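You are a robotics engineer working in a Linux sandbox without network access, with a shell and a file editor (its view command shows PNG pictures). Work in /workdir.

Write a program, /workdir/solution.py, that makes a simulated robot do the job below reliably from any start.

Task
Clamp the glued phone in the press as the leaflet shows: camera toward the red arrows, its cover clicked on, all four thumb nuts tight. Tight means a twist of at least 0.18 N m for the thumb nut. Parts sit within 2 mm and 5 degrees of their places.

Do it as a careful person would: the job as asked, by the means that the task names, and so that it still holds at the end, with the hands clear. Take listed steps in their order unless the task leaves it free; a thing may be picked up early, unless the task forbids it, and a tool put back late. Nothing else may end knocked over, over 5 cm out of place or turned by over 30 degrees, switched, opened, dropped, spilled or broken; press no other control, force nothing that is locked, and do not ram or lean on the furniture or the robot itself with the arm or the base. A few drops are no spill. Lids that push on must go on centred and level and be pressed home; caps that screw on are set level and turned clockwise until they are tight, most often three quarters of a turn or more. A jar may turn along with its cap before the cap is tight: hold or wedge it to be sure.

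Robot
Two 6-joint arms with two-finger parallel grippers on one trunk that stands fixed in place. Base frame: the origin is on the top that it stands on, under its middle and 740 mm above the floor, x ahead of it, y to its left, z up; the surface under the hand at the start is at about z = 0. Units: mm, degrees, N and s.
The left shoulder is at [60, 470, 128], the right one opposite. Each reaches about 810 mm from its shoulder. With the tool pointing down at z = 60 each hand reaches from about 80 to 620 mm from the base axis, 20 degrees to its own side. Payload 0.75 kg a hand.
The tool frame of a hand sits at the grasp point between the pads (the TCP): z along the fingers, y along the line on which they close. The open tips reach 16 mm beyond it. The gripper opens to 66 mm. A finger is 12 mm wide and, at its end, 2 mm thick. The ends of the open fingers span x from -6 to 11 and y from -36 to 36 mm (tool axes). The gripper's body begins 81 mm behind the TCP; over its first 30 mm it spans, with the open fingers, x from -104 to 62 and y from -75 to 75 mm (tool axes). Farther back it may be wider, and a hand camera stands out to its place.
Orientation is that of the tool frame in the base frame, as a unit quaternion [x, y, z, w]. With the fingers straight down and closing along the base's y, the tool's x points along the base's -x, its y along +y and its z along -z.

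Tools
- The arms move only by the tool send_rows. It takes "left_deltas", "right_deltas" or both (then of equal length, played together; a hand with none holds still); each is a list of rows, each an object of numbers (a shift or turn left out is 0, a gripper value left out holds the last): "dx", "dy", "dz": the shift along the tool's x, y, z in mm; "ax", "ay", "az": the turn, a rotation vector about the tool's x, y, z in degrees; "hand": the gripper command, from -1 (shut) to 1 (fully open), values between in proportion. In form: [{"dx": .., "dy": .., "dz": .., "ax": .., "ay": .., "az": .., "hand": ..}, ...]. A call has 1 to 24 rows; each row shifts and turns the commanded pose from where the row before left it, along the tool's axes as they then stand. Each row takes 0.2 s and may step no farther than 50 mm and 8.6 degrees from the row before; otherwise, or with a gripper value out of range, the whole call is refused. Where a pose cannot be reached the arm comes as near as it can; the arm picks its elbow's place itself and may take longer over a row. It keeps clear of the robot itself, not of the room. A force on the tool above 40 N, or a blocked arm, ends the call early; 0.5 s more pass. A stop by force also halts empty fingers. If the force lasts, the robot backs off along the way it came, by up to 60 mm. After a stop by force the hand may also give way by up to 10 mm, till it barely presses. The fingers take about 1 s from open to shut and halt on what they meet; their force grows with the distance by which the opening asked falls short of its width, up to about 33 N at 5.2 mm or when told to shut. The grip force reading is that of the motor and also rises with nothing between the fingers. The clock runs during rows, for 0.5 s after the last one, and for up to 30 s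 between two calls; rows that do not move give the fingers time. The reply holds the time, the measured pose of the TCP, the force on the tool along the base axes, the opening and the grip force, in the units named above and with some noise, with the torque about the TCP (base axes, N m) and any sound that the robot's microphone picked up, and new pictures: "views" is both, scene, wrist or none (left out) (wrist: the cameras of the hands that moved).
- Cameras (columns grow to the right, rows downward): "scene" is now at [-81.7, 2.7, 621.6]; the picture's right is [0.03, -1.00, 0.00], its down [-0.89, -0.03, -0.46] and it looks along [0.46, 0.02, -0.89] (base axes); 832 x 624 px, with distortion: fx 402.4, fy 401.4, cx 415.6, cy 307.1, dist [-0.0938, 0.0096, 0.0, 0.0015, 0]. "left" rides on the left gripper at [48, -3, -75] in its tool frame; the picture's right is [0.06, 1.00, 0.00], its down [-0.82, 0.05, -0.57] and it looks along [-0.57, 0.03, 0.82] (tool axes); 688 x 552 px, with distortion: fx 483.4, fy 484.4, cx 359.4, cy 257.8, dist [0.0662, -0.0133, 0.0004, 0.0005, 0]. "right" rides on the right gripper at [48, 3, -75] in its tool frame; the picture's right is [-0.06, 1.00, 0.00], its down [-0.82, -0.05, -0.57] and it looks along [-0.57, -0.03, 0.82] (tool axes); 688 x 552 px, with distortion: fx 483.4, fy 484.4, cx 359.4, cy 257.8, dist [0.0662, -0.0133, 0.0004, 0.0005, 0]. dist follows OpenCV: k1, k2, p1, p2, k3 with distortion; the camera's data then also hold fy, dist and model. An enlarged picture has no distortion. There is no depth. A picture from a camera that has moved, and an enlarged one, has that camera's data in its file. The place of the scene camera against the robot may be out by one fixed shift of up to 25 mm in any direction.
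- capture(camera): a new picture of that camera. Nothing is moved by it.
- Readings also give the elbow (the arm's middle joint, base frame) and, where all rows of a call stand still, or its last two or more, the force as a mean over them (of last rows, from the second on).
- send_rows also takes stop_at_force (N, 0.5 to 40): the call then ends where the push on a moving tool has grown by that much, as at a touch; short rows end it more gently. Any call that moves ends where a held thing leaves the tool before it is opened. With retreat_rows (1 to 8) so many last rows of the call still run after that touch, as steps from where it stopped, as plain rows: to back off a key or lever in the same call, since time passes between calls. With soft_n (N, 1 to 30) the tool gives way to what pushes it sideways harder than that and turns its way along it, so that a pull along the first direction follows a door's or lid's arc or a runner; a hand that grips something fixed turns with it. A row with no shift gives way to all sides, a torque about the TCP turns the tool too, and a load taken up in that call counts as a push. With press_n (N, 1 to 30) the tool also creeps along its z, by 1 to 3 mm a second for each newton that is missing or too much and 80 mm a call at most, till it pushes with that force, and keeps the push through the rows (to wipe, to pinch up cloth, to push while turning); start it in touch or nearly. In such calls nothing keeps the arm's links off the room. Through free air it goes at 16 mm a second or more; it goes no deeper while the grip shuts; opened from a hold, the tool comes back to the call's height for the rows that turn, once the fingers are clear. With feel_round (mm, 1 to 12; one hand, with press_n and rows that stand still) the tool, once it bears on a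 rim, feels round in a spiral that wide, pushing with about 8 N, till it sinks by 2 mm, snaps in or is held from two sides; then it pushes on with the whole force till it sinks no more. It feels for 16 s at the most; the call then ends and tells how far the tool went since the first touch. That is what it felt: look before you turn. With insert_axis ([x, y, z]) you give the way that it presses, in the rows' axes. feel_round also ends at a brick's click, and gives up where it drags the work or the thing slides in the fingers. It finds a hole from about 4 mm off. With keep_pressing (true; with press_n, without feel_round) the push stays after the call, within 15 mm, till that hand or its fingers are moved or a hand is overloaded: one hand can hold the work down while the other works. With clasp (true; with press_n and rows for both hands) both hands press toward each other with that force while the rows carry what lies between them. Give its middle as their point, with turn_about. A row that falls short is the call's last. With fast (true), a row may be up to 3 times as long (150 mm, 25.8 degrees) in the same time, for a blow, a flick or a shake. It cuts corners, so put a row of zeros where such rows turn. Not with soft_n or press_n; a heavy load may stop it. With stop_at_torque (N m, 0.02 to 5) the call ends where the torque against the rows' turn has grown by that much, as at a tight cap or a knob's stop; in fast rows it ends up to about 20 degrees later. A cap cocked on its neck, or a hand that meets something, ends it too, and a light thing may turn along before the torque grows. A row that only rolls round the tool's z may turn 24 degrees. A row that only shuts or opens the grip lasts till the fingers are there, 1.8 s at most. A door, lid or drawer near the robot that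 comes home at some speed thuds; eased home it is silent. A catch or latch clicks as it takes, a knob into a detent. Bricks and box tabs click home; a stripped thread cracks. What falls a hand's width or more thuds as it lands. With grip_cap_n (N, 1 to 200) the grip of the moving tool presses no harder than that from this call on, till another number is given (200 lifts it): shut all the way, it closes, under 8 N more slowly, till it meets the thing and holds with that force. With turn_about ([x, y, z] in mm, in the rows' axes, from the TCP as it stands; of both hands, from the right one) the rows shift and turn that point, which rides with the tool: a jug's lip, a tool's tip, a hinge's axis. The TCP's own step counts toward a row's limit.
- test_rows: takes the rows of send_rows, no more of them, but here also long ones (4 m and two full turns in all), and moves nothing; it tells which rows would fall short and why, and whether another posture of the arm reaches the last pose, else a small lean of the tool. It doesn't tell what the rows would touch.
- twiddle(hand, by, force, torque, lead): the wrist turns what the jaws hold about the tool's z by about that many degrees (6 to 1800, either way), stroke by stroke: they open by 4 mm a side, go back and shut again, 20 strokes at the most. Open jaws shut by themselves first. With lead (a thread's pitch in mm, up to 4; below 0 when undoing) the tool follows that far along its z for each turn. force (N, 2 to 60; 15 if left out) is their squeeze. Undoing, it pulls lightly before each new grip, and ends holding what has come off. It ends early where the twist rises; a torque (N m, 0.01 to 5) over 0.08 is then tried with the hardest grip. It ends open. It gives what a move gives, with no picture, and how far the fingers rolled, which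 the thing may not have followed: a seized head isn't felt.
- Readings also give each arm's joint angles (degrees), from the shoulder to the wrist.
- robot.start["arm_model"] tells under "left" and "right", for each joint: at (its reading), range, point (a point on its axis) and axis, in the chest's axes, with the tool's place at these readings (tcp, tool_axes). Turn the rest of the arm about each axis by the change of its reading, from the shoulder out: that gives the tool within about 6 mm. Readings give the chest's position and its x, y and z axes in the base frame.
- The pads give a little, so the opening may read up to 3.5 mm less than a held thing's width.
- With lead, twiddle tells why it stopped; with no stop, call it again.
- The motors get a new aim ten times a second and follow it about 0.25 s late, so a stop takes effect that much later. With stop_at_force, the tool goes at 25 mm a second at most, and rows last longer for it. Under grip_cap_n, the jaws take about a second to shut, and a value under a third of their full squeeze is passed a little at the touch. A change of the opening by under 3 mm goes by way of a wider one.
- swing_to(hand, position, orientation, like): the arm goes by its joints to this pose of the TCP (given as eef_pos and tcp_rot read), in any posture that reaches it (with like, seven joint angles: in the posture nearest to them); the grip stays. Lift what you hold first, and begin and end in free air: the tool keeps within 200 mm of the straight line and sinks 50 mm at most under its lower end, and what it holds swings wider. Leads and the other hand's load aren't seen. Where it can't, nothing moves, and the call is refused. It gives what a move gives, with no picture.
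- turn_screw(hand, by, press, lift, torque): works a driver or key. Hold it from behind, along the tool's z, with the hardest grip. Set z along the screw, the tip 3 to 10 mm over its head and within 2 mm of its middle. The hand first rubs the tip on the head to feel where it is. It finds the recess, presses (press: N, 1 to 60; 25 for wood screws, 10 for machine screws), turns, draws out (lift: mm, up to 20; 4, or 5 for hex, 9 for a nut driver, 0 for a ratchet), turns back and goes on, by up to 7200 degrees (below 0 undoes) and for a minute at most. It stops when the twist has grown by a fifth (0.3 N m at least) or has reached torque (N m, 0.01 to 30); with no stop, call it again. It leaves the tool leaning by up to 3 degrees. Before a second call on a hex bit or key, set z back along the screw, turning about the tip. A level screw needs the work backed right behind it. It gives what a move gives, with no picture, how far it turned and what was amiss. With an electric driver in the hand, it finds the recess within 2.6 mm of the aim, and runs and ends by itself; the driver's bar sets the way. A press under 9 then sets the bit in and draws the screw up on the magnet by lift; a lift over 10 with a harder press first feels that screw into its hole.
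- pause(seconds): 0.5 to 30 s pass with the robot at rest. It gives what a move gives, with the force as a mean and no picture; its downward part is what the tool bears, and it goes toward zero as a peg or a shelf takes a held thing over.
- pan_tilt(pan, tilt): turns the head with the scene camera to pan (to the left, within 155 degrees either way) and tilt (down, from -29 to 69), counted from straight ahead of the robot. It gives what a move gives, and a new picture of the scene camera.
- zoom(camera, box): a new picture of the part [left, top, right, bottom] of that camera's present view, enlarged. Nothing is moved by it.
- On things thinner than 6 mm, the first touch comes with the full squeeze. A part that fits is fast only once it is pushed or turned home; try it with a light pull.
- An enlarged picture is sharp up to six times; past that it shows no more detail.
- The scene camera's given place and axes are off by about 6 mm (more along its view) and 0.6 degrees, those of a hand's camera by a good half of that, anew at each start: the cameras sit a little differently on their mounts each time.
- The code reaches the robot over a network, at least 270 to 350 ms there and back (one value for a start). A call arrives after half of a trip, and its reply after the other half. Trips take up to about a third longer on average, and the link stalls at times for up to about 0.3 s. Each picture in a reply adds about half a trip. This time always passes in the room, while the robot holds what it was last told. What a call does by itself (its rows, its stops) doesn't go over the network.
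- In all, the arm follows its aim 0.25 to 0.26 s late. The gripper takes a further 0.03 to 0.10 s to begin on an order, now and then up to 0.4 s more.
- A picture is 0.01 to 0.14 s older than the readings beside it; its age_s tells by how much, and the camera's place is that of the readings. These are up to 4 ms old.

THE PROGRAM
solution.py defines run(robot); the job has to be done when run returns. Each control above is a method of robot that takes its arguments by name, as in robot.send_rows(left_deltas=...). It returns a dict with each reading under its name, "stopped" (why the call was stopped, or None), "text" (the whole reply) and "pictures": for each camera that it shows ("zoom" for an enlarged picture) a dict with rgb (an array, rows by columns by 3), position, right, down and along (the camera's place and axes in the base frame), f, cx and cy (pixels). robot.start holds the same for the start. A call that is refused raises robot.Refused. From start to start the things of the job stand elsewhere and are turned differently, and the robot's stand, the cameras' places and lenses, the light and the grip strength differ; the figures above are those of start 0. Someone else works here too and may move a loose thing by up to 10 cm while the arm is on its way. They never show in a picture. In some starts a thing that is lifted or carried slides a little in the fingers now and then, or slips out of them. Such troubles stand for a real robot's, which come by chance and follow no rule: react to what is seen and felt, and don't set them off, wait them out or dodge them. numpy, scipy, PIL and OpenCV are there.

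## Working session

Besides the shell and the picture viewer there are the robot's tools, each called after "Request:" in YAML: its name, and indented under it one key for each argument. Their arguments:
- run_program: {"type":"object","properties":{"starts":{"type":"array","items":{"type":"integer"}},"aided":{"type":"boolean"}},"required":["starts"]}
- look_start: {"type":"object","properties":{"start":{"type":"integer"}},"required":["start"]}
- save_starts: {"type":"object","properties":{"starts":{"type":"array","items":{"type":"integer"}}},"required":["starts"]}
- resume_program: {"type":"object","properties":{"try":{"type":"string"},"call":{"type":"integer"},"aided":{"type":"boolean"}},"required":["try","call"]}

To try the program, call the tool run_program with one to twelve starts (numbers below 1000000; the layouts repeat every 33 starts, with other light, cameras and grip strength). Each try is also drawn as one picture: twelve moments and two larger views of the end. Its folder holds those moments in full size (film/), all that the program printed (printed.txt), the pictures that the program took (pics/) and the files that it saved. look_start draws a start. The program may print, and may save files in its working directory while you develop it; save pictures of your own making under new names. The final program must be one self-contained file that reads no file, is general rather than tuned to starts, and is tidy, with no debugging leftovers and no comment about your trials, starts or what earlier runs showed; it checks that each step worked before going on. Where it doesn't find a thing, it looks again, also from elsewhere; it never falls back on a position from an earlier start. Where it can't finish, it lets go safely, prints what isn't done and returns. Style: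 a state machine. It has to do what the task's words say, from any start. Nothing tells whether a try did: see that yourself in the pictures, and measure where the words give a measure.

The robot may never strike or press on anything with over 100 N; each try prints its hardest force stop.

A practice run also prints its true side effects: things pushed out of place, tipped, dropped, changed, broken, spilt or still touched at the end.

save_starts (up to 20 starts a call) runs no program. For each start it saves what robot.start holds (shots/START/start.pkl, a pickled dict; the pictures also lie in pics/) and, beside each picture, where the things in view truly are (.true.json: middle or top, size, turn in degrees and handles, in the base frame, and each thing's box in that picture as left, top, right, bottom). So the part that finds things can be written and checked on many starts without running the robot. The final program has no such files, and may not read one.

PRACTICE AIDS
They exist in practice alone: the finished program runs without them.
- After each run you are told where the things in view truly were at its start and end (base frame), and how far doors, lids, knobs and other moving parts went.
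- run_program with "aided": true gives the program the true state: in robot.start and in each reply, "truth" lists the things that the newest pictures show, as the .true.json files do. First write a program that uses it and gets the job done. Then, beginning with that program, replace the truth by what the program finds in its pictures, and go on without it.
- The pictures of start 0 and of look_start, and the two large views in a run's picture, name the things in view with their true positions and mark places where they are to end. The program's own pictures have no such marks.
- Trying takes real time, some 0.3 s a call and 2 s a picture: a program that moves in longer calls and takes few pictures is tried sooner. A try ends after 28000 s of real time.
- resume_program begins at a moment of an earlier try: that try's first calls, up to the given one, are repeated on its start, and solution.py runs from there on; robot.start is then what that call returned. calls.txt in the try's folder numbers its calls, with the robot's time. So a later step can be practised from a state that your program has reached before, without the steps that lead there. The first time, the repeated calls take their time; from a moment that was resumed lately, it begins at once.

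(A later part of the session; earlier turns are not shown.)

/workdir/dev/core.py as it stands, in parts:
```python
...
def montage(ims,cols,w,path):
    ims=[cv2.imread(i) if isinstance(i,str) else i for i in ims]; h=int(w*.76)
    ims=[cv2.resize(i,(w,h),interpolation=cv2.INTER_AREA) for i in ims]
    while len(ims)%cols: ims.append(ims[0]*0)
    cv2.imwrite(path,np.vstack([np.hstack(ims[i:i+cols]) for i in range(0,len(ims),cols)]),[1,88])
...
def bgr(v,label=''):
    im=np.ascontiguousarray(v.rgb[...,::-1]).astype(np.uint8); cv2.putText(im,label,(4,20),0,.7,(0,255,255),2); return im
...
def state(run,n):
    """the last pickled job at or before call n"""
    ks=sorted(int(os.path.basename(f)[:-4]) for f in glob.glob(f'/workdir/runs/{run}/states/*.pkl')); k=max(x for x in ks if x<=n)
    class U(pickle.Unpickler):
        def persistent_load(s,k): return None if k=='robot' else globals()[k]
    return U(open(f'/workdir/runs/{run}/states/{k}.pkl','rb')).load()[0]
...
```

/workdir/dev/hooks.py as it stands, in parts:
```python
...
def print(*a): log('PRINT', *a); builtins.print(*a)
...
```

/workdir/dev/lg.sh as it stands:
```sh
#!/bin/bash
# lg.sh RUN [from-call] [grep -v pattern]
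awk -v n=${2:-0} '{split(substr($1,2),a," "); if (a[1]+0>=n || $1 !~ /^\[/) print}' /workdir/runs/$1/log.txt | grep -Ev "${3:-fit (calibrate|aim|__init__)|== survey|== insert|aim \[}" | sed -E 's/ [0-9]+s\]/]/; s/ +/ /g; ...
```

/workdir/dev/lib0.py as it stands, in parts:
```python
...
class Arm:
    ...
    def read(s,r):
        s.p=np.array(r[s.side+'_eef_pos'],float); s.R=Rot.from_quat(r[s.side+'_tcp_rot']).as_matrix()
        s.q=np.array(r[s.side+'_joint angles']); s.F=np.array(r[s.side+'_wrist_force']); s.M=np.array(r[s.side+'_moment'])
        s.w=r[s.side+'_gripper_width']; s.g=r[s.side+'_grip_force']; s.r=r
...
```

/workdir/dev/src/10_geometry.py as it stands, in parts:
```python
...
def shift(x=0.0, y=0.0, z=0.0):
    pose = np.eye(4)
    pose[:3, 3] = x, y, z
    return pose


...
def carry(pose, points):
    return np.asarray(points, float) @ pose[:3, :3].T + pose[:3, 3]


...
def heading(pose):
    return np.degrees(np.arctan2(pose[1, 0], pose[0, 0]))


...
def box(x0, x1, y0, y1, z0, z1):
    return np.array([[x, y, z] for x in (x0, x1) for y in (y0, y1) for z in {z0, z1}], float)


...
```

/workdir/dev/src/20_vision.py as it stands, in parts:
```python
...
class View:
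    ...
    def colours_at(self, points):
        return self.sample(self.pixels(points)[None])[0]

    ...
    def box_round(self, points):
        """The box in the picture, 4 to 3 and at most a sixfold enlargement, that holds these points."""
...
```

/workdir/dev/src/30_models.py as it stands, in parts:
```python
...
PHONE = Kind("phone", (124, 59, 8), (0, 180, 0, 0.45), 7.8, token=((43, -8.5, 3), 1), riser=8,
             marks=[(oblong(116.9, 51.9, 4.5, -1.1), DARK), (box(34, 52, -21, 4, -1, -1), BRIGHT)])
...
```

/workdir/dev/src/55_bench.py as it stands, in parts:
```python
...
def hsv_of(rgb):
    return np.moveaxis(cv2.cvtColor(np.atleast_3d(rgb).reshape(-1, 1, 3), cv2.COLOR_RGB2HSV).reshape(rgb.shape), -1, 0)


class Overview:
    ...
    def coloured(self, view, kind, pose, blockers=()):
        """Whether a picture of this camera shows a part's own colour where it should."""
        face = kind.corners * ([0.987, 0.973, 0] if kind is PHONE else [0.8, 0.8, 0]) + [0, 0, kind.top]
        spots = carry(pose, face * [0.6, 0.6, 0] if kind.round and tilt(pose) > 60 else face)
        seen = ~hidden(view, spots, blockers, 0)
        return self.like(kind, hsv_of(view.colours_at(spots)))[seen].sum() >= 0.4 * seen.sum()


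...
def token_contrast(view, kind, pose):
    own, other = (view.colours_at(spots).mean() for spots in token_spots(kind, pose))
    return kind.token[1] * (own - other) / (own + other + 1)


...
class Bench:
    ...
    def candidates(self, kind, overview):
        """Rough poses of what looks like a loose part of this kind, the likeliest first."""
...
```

Request:
run_program:
  starts: [65,13,131,133,136,139,143,146,150,154,158,163]
  aided: true

```text
start 65: the program ran to its end; ended at 1541 s after 733 calls; force stops 0; side effects: none; picture: runs/030_start65/film.png
truly, at the start (base frame, mm): green press pad middle [263.0, 167.0, 17.0], turned -90.0 degrees; glued phone middle [407.0, 167.0, 18.0], turned -90.0 degrees; orange press pad middle [401.0, 307.0, 11.0], turned 7.0 degrees; press bar middle [465.0, 42.0, 11.0], turned 92.0 degrees; press bar middle [411.0, -147.0, 11.0], turned 56.0 degrees; stop sleeve middle [475.0, -289.0, 12.0], turned 66.0 degrees; buffer ring middle [109.0, -133.0, 4.0], turned 165.0 degrees; stop sleeve middle [153.0, -18.0, 12.0], turned 35.0 degrees; buffer ring middle [152.0, -58.0, 4.0], turned -150.0 degrees; stop sleeve middle [103.0, -183.0, 12.0], turned 122.0 degrees; buffer ring middle [198.0, -326.0, 4.0], turned -4.0 degrees; stop sleeve middle [174.0, -121.0, 12.0], turned -7.0 degrees; buffer ring middle [111.0, 115.0, 4.0], turned 69.0 degrees; white phone cover middle [263.0, 270.0, 15.0], turned -90.0 degrees; thumb nut middle [156.0, 133.0, 7.0], turned -92.0 degrees; thumb nut middle [200.0, -165.0, 13.0], turned 174.0 degrees
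truly, at the end (base frame, mm): green press pad middle [310.0, 25.0, 19.0], turned -91.0 degrees; glued phone middle [310.0, 24.0, 26.0], turned -91.0 degrees; orange press pad middle [310.0, 25.0, 35.0], turned 89.0 degrees; press bar middle [345.0, 25.0, 46.0], turned 89.0 degrees; press bar middle [274.0, 25.0, 46.0], turned 89.0 degrees; stop sleeve middle [274.0, -23.0, 28.0], turned 113.0 degrees; buffer ring middle [344.0, -23.0, 55.0], turned 150.0 degrees; stop sleeve middle [276.0, 73.0, 28.0], turned 52.0 degrees; buffer ring middle [346.0, 72.0, 55.0], turned -150.0 degrees; stop sleeve middle [344.0, -23.0, 28.0], turned 112.0 degrees; buffer ring middle [274.0, -23.0, 55.0], turned -99.0 degrees; stop sleeve middle [346.0, 72.0, 28.0], turned 142.0 degrees; buffer ring middle [275.0, 73.0, 55.0], turned 90.0 degrees; white phone cover middle [310.0, 24.0, 30.0], turned -91.0 degrees; thumb nut middle [276.0, 73.0, 66.0], turned -92.0 degrees; thumb nut middle [344.0, -24.0, 66.0], turned 135.0 degrees
Done: the phone is clamped and all four nuts are tight.

start 13: the program ran to its end; ended at 1117 s after 701 calls; force stops 0; side effects: none; picture: runs/030_start13/film.png
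truly, at the start (base frame, mm): green press pad middle [263.0, 217.0, 17.0], turned -90.0 degrees; glued phone middle [407.0, 217.0, 18.0], turned -90.0 degrees; orange press pad middle [394.0, 335.0, 11.0], turned -144.0 degrees; press bar middle [403.0, -81.0, 11.0], turned 92.0 degrees; press bar middle [452.0, -68.0, 11.0], turned 82.0 degrees; stop sleeve middle [282.0, -213.0, 18.0], turned 153.0 degrees; buffer ring middle [130.0, -107.0, 4.0], turned 35.0 degrees; stop sleeve middle [162.0, 113.0, 12.0], turned 159.0 degrees; buffer ring middle [146.0, -60.0, 4.0], turned -24.0 degrees; stop sleeve middle [216.0, -303.0, 12.0], turned 71.0 degrees; buffer ring middle [442.0, 65.0, 10.0], turned -129.0 degrees; stop sleeve middle [277.0, -61.0, 18.0], turned 36.0 degrees; buffer ring middle [544.0, -174.0, 4.0], turned -5.0 degrees; white phone cover middle [263.0, 320.0, 15.0], turned -90.0 degrees; thumb nut middle [350.0, -144.0, 13.0], turned 174.0 degrees; thumb nut middle [153.0, -8.0, 7.0], turned 137.0 degrees
truly, at the end (base frame, mm): green press pad middle [310.0, 75.0, 19.0], turned -90.0 degrees; glued phone middle [105.0, 158.0, 4.0], turned 121.0 degrees; orange press pad middle [394.0, 335.0, 11.0], turned -144.0 degrees; press bar middle [403.0, -81.0, 11.0], turned 93.0 degrees; press bar middle [452.0, -68.0, 11.0], turned 83.0 degrees; stop sleeve middle [282.0, -213.0, 18.0], turned 153.0 degrees; buffer ring middle [130.0, -107.0, 4.0], turned 35.0 degrees; stop sleeve middle [162.0, 113.0, 12.0], turned 159.0 degrees; buffer ring middle [146.0, -60.0, 4.0], turned -24.0 degrees; stop sleeve middle [216.0, -303.0, 12.0], turned 71.0 degrees; buffer ring middle [442.0, 65.0, 10.0], turned -129.0 degrees; stop sleeve middle [277.0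, -61.0, 18.0], turned 36.0 degrees; buffer ring middle [544.0, -174.0, 4.0], turned -5.0 degrees; white phone cover middle [263.0, 320.0, 15.0], turned -90.0 degrees; thumb nut middle [350.0, -144.0, 13.0], turned 174.0 degrees; thumb nut middle [153.0, -8.0, 7.0], turned 137.0 degrees
Setback in fetch: the phone does not lie as it was seen.
Setback in fetch: the phone does not lie as it was seen.
Setback in fetch: the phone does not lie as it was seen.
Setback in fetch: the phone does not lie as it was seen.
Setback in fetch: the phone does not lie as it was seen.
Setback in fetch: the phone does not lie as it was seen.
Setback in fetch: the phone does not lie as it was seen.
Setback in fetch: the phone does not lie as it was seen.
Setback in fetch: the phone does not lie as it was seen.
Not done: phone not in place, cover not in place, orange pad not in place, sleeve not in place, sleeve not in place, sleeve not in place, sleeve not in place, bar not in place, bar not in place, ring not in place, ring not in place, ring not in place, ring not in place, nut not in place, nut not in place, nut not in place, nut not in place, cover not clicked on, nut not tight, nut not tight, nut not tight, nut not tight.

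start 131: the program ran to its end; ended at 1503 s after 735 calls; force stops 0; side effects: none; picture: runs/030_start131/film.png
truly, at the start (base frame, mm): green press pad middle [263.0, 167.0, 17.0], turned -90.0 degrees; glued phone middle [407.0, 167.0, 18.0], turned -90.0 degrees; orange press pad middle [401.0, 307.0, 11.0], turned 7.0 degrees; press bar middle [465.0, 42.0, 11.0], turned 92.0 degrees; press bar middle [411.0, -147.0, 11.0], turned 56.0 degrees; stop sleeve middle [475.0, -289.0, 12.0], turned 66.0 degrees; buffer ring middle [109.0, -133.0, 4.0], turned 165.0 degrees; stop sleeve middle [153.0, -18.0, 12.0], turned 35.0 degrees; buffer ring middle [152.0, -58.0, 4.0], turned -150.0 degrees; stop sleeve middle [103.0, -183.0, 12.0], turned 122.0 degrees; buffer ring middle [198.0, -326.0, 4.0], turned -4.0 degrees; stop sleeve middle [174.0, -121.0, 12.0], turned -7.0 degrees; buffer ring middle [111.0, 115.0, 4.0], turned 69.0 degrees; white phone cover middle [263.0, 270.0, 15.0], turned -90.0 degrees; thumb nut middle [156.0, 133.0, 7.0], turned -92.0 degrees; thumb nut middle [200.0, -165.0, 13.0], turned 174.0 degrees
truly, at the end (base frame, mm): green press pad middle [310.0, 24.0, 19.0], turned -90.0 degrees; glued phone middle [311.0, 23.0, 26.0], turned -90.0 degrees; orange press pad middle [311.0, 24.0, 35.0], turned 90.0 degrees; press bar middle [346.0, 23.0, 46.0], turned 90.0 degrees; press bar middle [275.0, 23.0, 46.0], turned 89.0 degrees; stop sleeve middle [275.0, -24.0, 28.0], turned 126.0 degrees; buffer ring middle [345.0, -25.0, 55.0], turned 159.0 degrees; stop sleeve middle [276.0, 72.0, 28.0], turned 53.0 degrees; buffer ring middle [345.0, 71.0, 55.0], turned -150.0 degrees; stop sleeve middle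 [345.0, -24.0, 28.0], turned 122.0 degrees; buffer ring middle [274.0, -24.0, 55.0], turned -98.0 degrees; stop sleeve middle [346.0, 72.0, 28.0], turned 158.0 degrees; buffer ring middle [276.0, 71.0, 55.0], turned 82.0 degrees; white phone cover middle [311.0, 23.0, 30.0], turned -90.0 degrees; thumb nut middle [275.0, 72.0, 66.0], turned -108.0 degrees; thumb nut middle [345.0, -24.0, 66.0], turned 123.0 degrees
Done: the phone is clamped and all four nuts are tight.

start 133: the program ran to its end; ended at 1405 s after 692 calls; force stops 0; side effects: none; picture: runs/030_start133/film.png
truly, at the start (base frame, mm): green press pad middle [263.0, 167.0, 17.0], turned -90.0 degrees; glued phone middle [407.0, 167.0, 18.0], turned -90.0 degrees; orange press pad middle [394.0, 253.0, 11.0], turned 85.0 degrees; press bar middle [389.0, -161.0, 11.0], turned -90.0 degrees; press bar middle [452.0, -143.0, 11.0], turned 69.0 degrees; stop sleeve middle [440.0, 90.0, 18.0], turned 146.0 degrees; buffer ring middle [429.0, 53.0, 10.0], turned -114.0 degrees; stop sleeve middle [247.0, -86.0, 18.0], turned -175.0 degrees; buffer ring middle [156.0, 99.0, 4.0], turned 157.0 degrees; stop sleeve middle [341.0, -103.0, 18.0], turned -28.0 degrees; buffer ring middle [378.0, -255.0, 10.0], turned 14.0 degrees; stop sleeve middle [210.0, -100.0, 18.0], turned 54.0 degrees; buffer ring middle [101.0, -98.0, 4.0], turned 5.0 degrees; white phone cover middle [263.0, 270.0, 15.0], turned -90.0 degrees; thumb nut middle [431.0, 12.0, 13.0], turned 97.0 degrees; thumb nut middle [151.0, -64.0, 7.0], turned 53.0 degrees
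truly, at the end (base frame, mm): green press pad middle [310.0, 24.0, 19.0], turned -91.0 degrees; glued phone middle [311.0, 24.0, 26.0], turned -91.0 degrees; orange press pad middle [310.0, 25.0, 35.0], turned 89.0 degrees; press bar middle [275.0, 26.0, 46.0], turned -92.0 degrees; press bar middle [345.0, 24.0, 46.0], turned 88.0 degrees; stop sleeve middle [276.0, 73.0, 28.0], turned 138.0 degrees; buffer ring middle [347.0, 71.0, 55.0], turned -160.0 degrees; stop sleeve middle [347.0, 72.0, 28.0], turned -144.0 degrees; buffer ring middle [277.0, 73.0, 55.0], turned 174.0 degrees; stop sleeve middle [274.0, -22.0, 28.0], turned -16.0 degrees; buffer ring middle [274.0, -23.0, 55.0], turned 36.0 degrees; stop sleeve middle [344.0, -24.0, 28.0], turned 64.0 degrees; buffer ring middle [344.0, -24.0, 55.0], turned 1.0 degrees; white phone cover middle [311.0, 24.0, 30.0], turned -91.0 degrees; thumb nut middle [277.0, 74.0, 66.0], turned 74.0 degrees; thumb nut middle [347.0, 72.0, 66.0], turned 16.0 degrees
Done: the phone is clamped and all four nuts are tight.

start 136: the program ran to its end; ended at 2014 s after 1265 calls; force stops 0; side effects: none; picture: runs/030_start136/film.png
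truly, at the start (base frame, mm): green press pad middle [263.0, 117.0, 17.0], turned -90.0 degrees; glued phone middle [407.0, 117.0, 18.0], turned -90.0 degrees; orange press pad middle [466.0, 239.0, 11.0], turned 77.0 degrees; press bar middle [313.0, -229.0, 11.0], turned -76.0 degrees; press bar middle [445.0, -211.0, 11.0], turned -90.0 degrees; stop sleeve middle [183.0, -204.0, 12.0], turned -83.0 degrees; buffer ring middle [425.0, -119.0, 10.0], turned 150.0 degrees; stop sleeve middle [238.0, -252.0, 18.0], turned 176.0 degrees; buffer ring middle [427.0, -385.0, 4.0], turned -171.0 degrees; stop sleeve middle [158.0, -351.0, 12.0], turned 121.0 degrees; buffer ring middle [181.0, 10.0, 7.0], turned 162.0 degrees; stop sleeve middle [198.0, -254.0, 18.0], turned 31.0 degrees; buffer ring middle [93.0, -103.0, 4.0], turned 76.0 degrees; white phone cover middle [263.0, 220.0, 15.0], turned -90.0 degrees; thumb nut middle [88.0, -341.0, 7.0], turned 173.0 degrees; thumb nut middle [119.0, -162.0, 7.0], turned -102.0 degrees
truly, at the end (base frame, mm): green press pad middle [310.0, -25.0, 19.0], turned -90.0 degrees; glued phone middle [407.0, 117.0, 18.0], turned -90.0 degrees; orange press pad middle [466.0, 239.0, 11.0], turned 77.0 degrees; press bar middle [313.0, -229.0, 11.0], turned -76.0 degrees; press bar middle [445.0, -211.0, 11.0], turned -90.0 degrees; stop sleeve middle [183.0, -204.0, 12.0], turned -83.0 degrees; buffer ring middle [425.0, -119.0, 10.0], turned 150.0 degrees; stop sleeve middle [238.0, -252.0, 18.0], turned 176.0 degrees; buffer ring middle [427.0, -385.0, 4.0], turned -171.0 degrees; stop sleeve middle [158.0, -351.0, 12.0], turned 121.0 degrees; buffer ring middle [181.0, 10.0, 7.0], turned 162.0 degrees; stop sleeve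 middle [198.0, -254.0, 18.0], turned 31.0 degrees; buffer ring middle [93.0, -103.0, 4.0], turned 76.0 degrees; white phone cover middle [263.0, 220.0, 15.0], turned -90.0 degrees; thumb nut middle [88.0, -341.0, 7.0], turned 173.0 degrees; thumb nut middle [119.0, -162.0, 7.0], turned -102.0 degrees
Setback in insert: the left arm stopped: stopped in row 20 (left hand): the held thing left the tool; the commanded pose is now the measured one.
Setback in fetch: the green pad does not lie as it was seen.
Setback in fetch: the green pad does not lie as it was seen.
Setback in fetch: the phone does not lie as it was seen.
Setback in fetch: the phone does not lie as it was seen.
Setback in search: no phone that can be taken is to be seen.
Setback in fetch: the phone does not lie as it was seen.
Setback in fetch: the phone does not lie as it was seen.
Setback in fetch: the phone does not lie as it was seen.
Setback in fetch: the phone does not lie as it was seen.
Setback in fetch: the phone does not lie as it was seen.
Setback in fetch: the phone does not lie as it was seen.
Setback in fetch: the phone does not lie as it was seen.
Setback in fetch: the phone does not lie as it was seen.
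Not done: phone not in place, cover not in place, orange pad not in place, sleeve not in place, sleeve not in place, sleeve not in place, sleeve not in place, bar not in place, bar not in place, ring not in place, ring not in place, ring not in place, ring not in place, nut not in place, nut not in place, nut not in place, nut not in place, cover not clicked on, nut not tight, nut not tight, nut not tight, nut not tight.

start 139: the program ran to its end; ended at 1458 s after 710 calls; force stops 0; side effects: none; picture: runs/030_start139/film.png
truly, at the start (base frame, mm): green press pad middle [263.0, 167.0, 17.0], turned -90.0 degrees; glued phone middle [407.0, 167.0, 18.0], turned -90.0 degrees; orange press pad middle [492.0, 311.0, 10.0], turned -105.0 degrees; press bar middle [389.0, -161.0, 11.0], turned -90.0 degrees; press bar middle [445.0, -161.0, 11.0], turned -90.0 degrees; stop sleeve middle [144.0, -106.0, 12.0], turned -58.0 degrees; buffer ring middle [466.0, -45.0, 10.0], turned -25.0 degrees; stop sleeve middle [212.0, -241.0, 18.0], turned 79.0 degrees; buffer ring middle [449.0, 32.0, 10.0], turned 58.0 degrees; stop sleeve middle [445.0, -254.0, 18.0], turned -174.0 degrees; buffer ring middle [89.0, -180.0, 4.0], turned -106.0 degrees; stop sleeve middle [181.0, -180.0, 12.0], turned -170.0 degrees; buffer ring middle [238.0, -134.0, 10.0], turned -38.0 degrees; white phone cover middle [263.0, 270.0, 15.0], turned -90.0 degrees; thumb nut middle [281.0, -70.0, 13.0], turned -90.0 degrees; thumb nut middle [151.0, 52.0, 7.0], turned 42.0 degrees
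truly, at the end (base frame, mm): green press pad middle [309.0, 25.0, 19.0], turned -90.0 degrees; glued phone middle [310.0, 25.0, 26.0], turned -90.0 degrees; orange press pad middle [310.0, 25.0, 35.0], turned -91.0 degrees; press bar middle [345.0, 25.0, 46.0], turned -91.0 degrees; press bar middle [275.0, 26.0, 46.0], turned -91.0 degrees; stop sleeve middle [275.0, 74.0, 28.0], turned -39.0 degrees; buffer ring middle [346.0, 73.0, 55.0], turned -19.0 degrees; stop sleeve middle [344.0, -23.0, 28.0], turned 97.0 degrees; buffer ring middle [275.0, 73.0, 55.0], turned 49.0 degrees; stop sleeve middle [274.0, -23.0, 28.0], turned -144.0 degrees; buffer ring middle [274.0, -23.0, 55.0], turned -142.0 degrees; stop sleeve middle [345.0, 73.0, 28.0], turned 27.0 degrees; buffer ring middle [345.0, -23.0, 55.0], turned 34.0 degrees; white phone cover middle [310.0, 25.0, 30.0], turned -90.0 degrees; thumb nut middle [345.0, 73.0, 66.0], turned -54.0 degrees; thumb nut middle [275.0, 74.0, 66.0], turned 29.0 degrees
Setback in fetch: the sleeve does not lie as it was seen.
Done: the phone is clamped and all four nuts are tight.

start 143: the program ran to its end; ended at 1559 s after 738 calls; force stops 0; side effects: none; picture: runs/030_start143/film.png
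truly, at the start (base frame, mm): green press pad middle [263.0, 167.0, 17.0], turned -90.0 degrees; glued phone middle [407.0, 167.0, 18.0], turned -90.0 degrees; orange press pad middle [372.0, 279.0, 11.0], turned -11.0 degrees; press bar middle [389.0, -161.0, 11.0], turned -90.0 degrees; press bar middle [445.0, -161.0, 11.0], turned -90.0 degrees; stop sleeve middle [227.0, -161.0, 18.0], turned -87.0 degrees; buffer ring middle [180.0, -155.0, 4.0], turned 171.0 degrees; stop sleeve middle [289.0, 117.0, 18.0], turned -90.0 degrees; buffer ring middle [92.0, -85.0, 4.0], turned -177.0 degrees; stop sleeve middle [194.0, 9.0, 18.0], turned -9.0 degrees; buffer ring middle [437.0, -322.0, 4.0], turned -165.0 degrees; stop sleeve middle [217.0, -121.0, 18.0], turned -44.0 degrees; buffer ring middle [129.0, -57.0, 4.0], turned -107.0 degrees; white phone cover middle [263.0, 270.0, 15.0], turned -90.0 degrees; thumb nut middle [443.0, -17.0, 13.0], turned 155.0 degrees; thumb nut middle [286.0, -89.0, 13.0], turned 87.0 degrees
truly, at the end (base frame, mm): green press pad middle [310.0, 25.0, 19.0], turned -91.0 degrees; glued phone middle [311.0, 25.0, 26.0], turned -91.0 degrees; orange press pad middle [310.0, 26.0, 35.0], turned 89.0 degrees; press bar middle [346.0, 25.0, 46.0], turned -91.0 degrees; press bar middle [275.0, 25.0, 46.0], turned -91.0 degrees; stop sleeve middle [274.0, -23.0, 28.0], turned -93.0 degrees; buffer ring middle [344.0, -24.0, 55.0], turned -114.0 degrees; stop sleeve middle [276.0, 73.0, 28.0], turned -86.0 degrees; buffer ring middle [346.0, 73.0, 55.0], turned -131.0 degrees; stop sleeve middle [346.0, 73.0, 28.0], turned -7.0 degrees; buffer ring middle [274.0, -23.0, 55.0], turned -134.0 degrees; stop sleeve middle [344.0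, -24.0, 28.0], turned -37.0 degrees; buffer ring middle [276.0, 73.0, 55.0], turned -89.0 degrees; white phone cover middle [311.0, 25.0, 30.0], turned -91.0 degrees; thumb nut middle [346.0, 73.0, 66.0], turned 169.0 degrees; thumb nut middle [344.0, -23.0, 66.0], turned 79.0 degrees
Setback in fetch: the bar does not lie as it was seen.
Done: the phone is clamped and all four nuts are tight.

start 146: the program ran to its end; ended at 1563 s after 737 calls; force stops 0; side effects: none; picture: runs/030_start146/film.png
truly, at the start (base frame, mm): green press pad middle [263.0, 167.0, 17.0], turned -90.0 degrees; glued phone middle [407.0, 167.0, 18.0], turned -90.0 degrees; orange press pad middle [403.0, 294.0, 11.0], turned -60.0 degrees; press bar middle [389.0, -161.0, 11.0], turned -90.0 degrees; press bar middle [305.0, -162.0, 11.0], turned -180.0 degrees; stop sleeve middle [197.0, 66.0, 18.0], turned 21.0 degrees; buffer ring middle [464.0, 2.0, 10.0], turned 43.0 degrees; stop sleeve middle [112.0, 13.0, 12.0], turned -10.0 degrees; buffer ring middle [206.0, -313.0, 4.0], turned 108.0 degrees; stop sleeve middle [458.0, -59.0, 18.0], turned 90.0 degrees; buffer ring middle [290.0, -121.0, 10.0], turned -175.0 degrees; stop sleeve middle [254.0, -250.0, 18.0], turned 100.0 degrees; buffer ring middle [42.0, -175.0, 4.0], turned 21.0 degrees; white phone cover middle [263.0, 270.0, 15.0], turned -90.0 degrees; thumb nut middle [142.0, -113.0, 7.0], turned -33.0 degrees; thumb nut middle [94.0, 62.0, 7.0], turned -129.0 degrees
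truly, at the end (base frame, mm): green press pad middle [309.0, 24.0, 19.0], turned -90.0 degrees; glued phone middle [309.0, 24.0, 26.0], turned -90.0 degrees; orange press pad middle [308.0, 24.0, 35.0], turned -91.0 degrees; press bar middle [344.0, 24.0, 46.0], turned -91.0 degrees; press bar middle [273.0, 24.0, 46.0], turned -91.0 degrees; stop sleeve middle [274.0, 73.0, 28.0], turned 41.0 degrees; buffer ring middle [274.0, 72.0, 55.0], turned 24.0 degrees; stop sleeve middle [344.0, 73.0, 28.0], turned -53.0 degrees; buffer ring middle [273.0, -23.0, 55.0], turned 51.0 degrees; stop sleeve middle [343.0, -23.0, 28.0], turned 122.0 degrees; buffer ring middle [345.0, 72.0, 55.0], turned -162.0 degrees; stop sleeve middle [273.0, -23.0, 28.0], turned 103.0 degrees; buffer ring middle [343.0, -23.0, 55.0], turned 5.0 degrees; white phone cover middle [309.0, 24.0, 30.0], turned -90.0 degrees; thumb nut middle [343.0, -24.0, 66.0], turned -53.0 degrees; thumb nut middle [274.0, 73.0, 66.0], turned -99.0 degrees
Setback in fetch: the ring does not lie as it was seen.
Done: the phone is clamped and all four nuts are tight.

start 150: the program ran to its end; ended at 1483 s after 707 calls; force stops 0; side effects: none; picture: runs/030_start150/film.png
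truly, at the start (base frame, mm): green press pad middle [263.0, 167.0, 17.0], turned -90.0 degrees; glued phone middle [407.0, 167.0, 18.0], turned -90.0 degrees; orange press pad middle [386.0, 285.0, 11.0], turned 159.0 degrees; press bar middle [409.0, -132.0, 11.0], turned 92.0 degrees; press bar middle [464.0, -147.0, 11.0], turned 90.0 degrees; stop sleeve middle [182.0, 230.0, 12.0], turned 102.0 degrees; buffer ring middle [293.0, -149.0, 10.0], turned 120.0 degrees; stop sleeve middle [105.0, 84.0, 12.0], turned 43.0 degrees; buffer ring middle [435.0, 7.0, 10.0], turned 67.0 degrees; stop sleeve middle [374.0, -243.0, 18.0], turned -161.0 degrees; buffer ring middle [269.0, -226.0, 10.0], turned 127.0 degrees; stop sleeve middle [194.0, 50.0, 18.0], turned -77.0 degrees; buffer ring middle [182.0, -128.0, 7.0], turned 47.0 degrees; white phone cover middle [263.0, 270.0, 15.0], turned -90.0 degrees; thumb nut middle [76.0, -202.0, 7.0], turned -49.0 degrees; thumb nut middle [334.0, -74.0, 13.0], turned -126.0 degrees
truly, at the end (base frame, mm): green press pad middle [310.0, 25.0, 19.0], turned -90.0 degrees; glued phone middle [310.0, 25.0, 26.0], turned -90.0 degrees; orange press pad middle [310.0, 25.0, 35.0], turned -90.0 degrees; press bar middle [345.0, 25.0, 46.0], turned 89.0 degrees; press bar middle [275.0, 25.0, 46.0], turned 89.0 degrees; stop sleeve middle [275.0, 74.0, 28.0], turned 96.0 degrees; buffer ring middle [345.0, -23.0, 55.0], turned 76.0 degrees; stop sleeve middle [345.0, 73.0, 28.0], turned 59.0 degrees; buffer ring middle [276.0, 73.0, 55.0], turned 37.0 degrees; stop sleeve middle [274.0, -22.0, 28.0], turned -144.0 degrees; buffer ring middle [274.0, -22.0, 55.0], turned 80.0 degrees; stop sleeve middle [344.0, -23.0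, 28.0], turned -84.0 degrees; buffer ring middle [346.0, 73.0, 55.0], turned 7.0 degrees; white phone cover middle [310.0, 25.0, 30.0], turned -90.0 degrees; thumb nut middle [274.0, -22.0, 66.0], turned -98.0 degrees; thumb nut middle [345.0, 73.0, 66.0], turned -119.0 degrees
Done: the phone is clamped and all four nuts are tight.

start 154: the program ran to its end; ended at 1426 s after 667 calls; force stops 0; side effects: none; picture: runs/030_start154/film.png
truly, at the start (base frame, mm): green press pad middle [263.0, 217.0, 17.0], turned -90.0 degrees; glued phone middle [407.0, 217.0, 18.0], turned -90.0 degrees; orange press pad middle [434.0, 323.0, 11.0], turned 28.0 degrees; press bar middle [389.0, -111.0, 11.0], turned -90.0 degrees; press bar middle [427.0, -163.0, 11.0], turned -87.0 degrees; stop sleeve middle [166.0, 117.0, 12.0], turned -48.0 degrees; buffer ring middle [231.0, -127.0, 10.0], turned -169.0 degrees; stop sleeve middle [259.0, -210.0, 18.0], turned 24.0 degrees; buffer ring middle [103.0, -175.0, 4.0], turned 61.0 degrees; stop sleeve middle [206.0, -175.0, 18.0], turned -57.0 degrees; buffer ring middle [277.0, -20.0, 10.0], turned -172.0 degrees; stop sleeve middle [168.0, 42.0, 12.0], turned 156.0 degrees; buffer ring middle [460.0, -68.0, 10.0], turned -81.0 degrees; white phone cover middle [263.0, 320.0, 15.0], turned -90.0 degrees; thumb nut middle [129.0, -87.0, 7.0], turned -83.0 degrees; thumb nut middle [156.0, 167.0, 7.0], turned 2.0 degrees
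truly, at the end (base frame, mm): green press pad middle [310.0, 77.0, 19.0], turned -90.0 degrees; glued phone middle [310.0, 77.0, 26.0], turned -90.0 degrees; orange press pad middle [310.0, 77.0, 35.0], turned 89.0 degrees; press bar middle [345.0, 77.0, 46.0], turned -90.0 degrees; press bar middle [275.0, 77.0, 46.0], turned -91.0 degrees; stop sleeve middle [346.0, 125.0, 28.0], turned -51.0 degrees; buffer ring middle [345.0, 29.0, 55.0], turned -153.0 degrees; stop sleeve middle [274.0, 30.0, 28.0], turned 35.0 degrees; buffer ring middle [274.0, 30.0, 55.0], turned 36.0 degrees; stop sleeve middle [345.0, 29.0, 28.0], turned -38.0 degrees; buffer ring middle [346.0, 125.0, 55.0], turned -159.0 degrees; stop sleeve middle [275.0, 126.0, 28.0], turned -178.0 degrees; buffer ring middle [275.0, 125.0, 55.0], turned -36.0 degrees; white phone cover middle [310.0, 77.0, 30.0], turned -90.0 degrees; thumb nut middle [345.0, 29.0, 66.0], turned -103.0 degrees; thumb nut middle [345.0, 125.0, 66.0], turned -26.0 degrees
Done: the phone is clamped and all four nuts are tight.

start 158: the program ran to its end; ended at 1896 s after 966 calls; force stops 0; side effects: none; picture: runs/030_start158/film.png
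truly, at the start (base frame, mm): green press pad middle [263.0, 167.0, 17.0], turned -90.0 degrees; glued phone middle [407.0, 167.0, 18.0], turned -90.0 degrees; orange press pad middle [407.0, 270.0, 11.0], turned -90.0 degrees; press bar middle [389.0, -161.0, 11.0], turned -90.0 degrees; press bar middle [462.0, -121.0, 11.0], turned -96.0 degrees; stop sleeve middle [197.0, -17.0, 18.0], turned 28.0 degrees; buffer ring middle [466.0, 20.0, 10.0], turned -169.0 degrees; stop sleeve middle [119.0, -145.0, 12.0], turned 46.0 degrees; buffer ring middle [156.0, -89.0, 4.0], turned -103.0 degrees; stop sleeve middle [286.0, -214.0, 18.0], turned 38.0 degrees; buffer ring middle [431.0, -245.0, 10.0], turned -91.0 degrees; stop sleeve middle [474.0, -212.0, 18.0], turned -135.0 degrees; buffer ring middle [353.0, -111.0, 10.0], turned 56.0 degrees; white phone cover middle [263.0, 270.0, 15.0], turned -90.0 degrees; thumb nut middle [98.0, 69.0, 7.0], turned -160.0 degrees; thumb nut middle [426.0, 70.0, 13.0], turned -172.0 degrees
truly, at the end (base frame, mm): green press pad middle [309.0, 24.0, 19.0], turned -91.0 degrees; glued phone middle [310.0, 25.0, 26.0], turned -91.0 degrees; orange press pad middle [309.0, 25.0, 35.0], turned -91.0 degrees; press bar middle [274.0, 25.0, 46.0], turned -91.0 degrees; press bar middle [345.0, 23.0, 46.0], turned -91.0 degrees; stop sleeve middle [276.0, 73.0, 28.0], turned 47.0 degrees; buffer ring middle [275.0, 73.0, 55.0], turned -97.0 degrees; stop sleeve middle [346.0, 72.0, 28.0], turned 55.0 degrees; buffer ring middle [346.0, 72.0, 55.0], turned -114.0 degrees; stop sleeve middle [343.0, -24.0, 28.0], turned 52.0 degrees; buffer ring middle [273.0, -23.0, 55.0], turned -58.0 degrees; stop sleeve middle [273.0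, -22.0, 28.0], turned -146.0 degrees; buffer ring middle [344.0, -23.0, 55.0], turned 96.0 degrees; white phone cover middle [310.0, 25.0, 30.0], turned -91.0 degrees; thumb nut middle [345.0, 72.0, 66.0], turned -153.0 degrees; thumb nut middle [275.0, 73.0, 66.0], turned 162.0 degrees
Setback in check: the orange pad does not sit in its place.
Setback in fetch: the fingers did not close on the orange pad.
Setback in fetch: the sleeve does not lie as it was seen.
Setback in insert: the left arm stopped: stopped in row 9 (left hand): the held thing left the tool; the commanded pose is now the measured one.
Done: the phone is clamped and all four nuts are tight.

start 163: the program ran to its end; ended at 1676 s after 814 calls; force stops 0; side effects: none; picture: runs/030_start163/film.png
truly, at the start (base frame, mm): green press pad middle [263.0, 117.0, 17.0], turned -90.0 degrees; glued phone middle [407.0, 117.0, 18.0], turned -90.0 degrees; orange press pad middle [444.0, 262.0, 11.0], turned 171.0 degrees; press bar middle [343.0, -224.0, 11.0], turned 109.0 degrees; press bar middle [463.0, -95.0, 11.0], turned -79.0 degrees; stop sleeve middle [193.0, -140.0, 18.0], turned 95.0 degrees; buffer ring middle [197.0, 56.0, 10.0], turned -169.0 degrees; stop sleeve middle [136.0, -5.0, 12.0], turned 36.0 degrees; buffer ring middle [430.0, 19.0, 10.0], turned -101.0 degrees; stop sleeve middle [425.0, -318.0, 18.0], turned -165.0 degrees; buffer ring middle [225.0, -121.0, 10.0], turned 73.0 degrees; stop sleeve middle [86.0, -298.0, 12.0], turned -87.0 degrees; buffer ring middle [180.0, -308.0, 4.0], turned -116.0 degrees; white phone cover middle [263.0, 220.0, 15.0], turned -90.0 degrees; thumb nut middle [154.0, 56.0, 7.0], turned -65.0 degrees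; thumb nut middle [107.0, -160.0, 7.0], turned -3.0 degrees
truly, at the end (base frame, mm): green press pad middle [309.0, -24.0, 19.0], turned 90.0 degrees; glued phone middle [309.0, -24.0, 26.0], turned -90.0 degrees; orange press pad middle [309.0, -24.0, 35.0], turned 90.0 degrees; press bar middle [273.0, -24.0, 46.0], turned 90.0 degrees; press bar middle [344.0, -24.0, 46.0], turned -90.0 degrees; stop sleeve middle [344.0, 24.0, 28.0], turned -37.0 degrees; buffer ring middle [274.0, 24.0, 55.0], turned 163.0 degrees; stop sleeve middle [274.0, 24.0, 28.0], turned 52.0 degrees; buffer ring middle [344.0, 24.0, 55.0], turned -149.0 degrees; stop sleeve middle [274.0, -72.0, 28.0], turned -136.0 degrees; buffer ring middle [344.0, -71.0, 55.0], turned 58.0 degrees; stop sleeve middle [343.0, -72.0, 28.0], turned -13.0 degrees; buffer ring middle [273.0, -72.0, 55.0], turned 120.0 degrees; white phone cover middle [309.0, -24.0, 30.0], turned -90.0 degrees; thumb nut middle [274.0, 24.0, 66.0], turned -65.0 degrees; thumb nut middle [344.0, 24.0, 66.0], turned 154.0 degrees
Setback in insert: the phone is not in the fingers as it should be.
Setback in fetch: the sleeve does not lie as it was seen.
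Done: the phone is clamped and all four nuts are tight.
```

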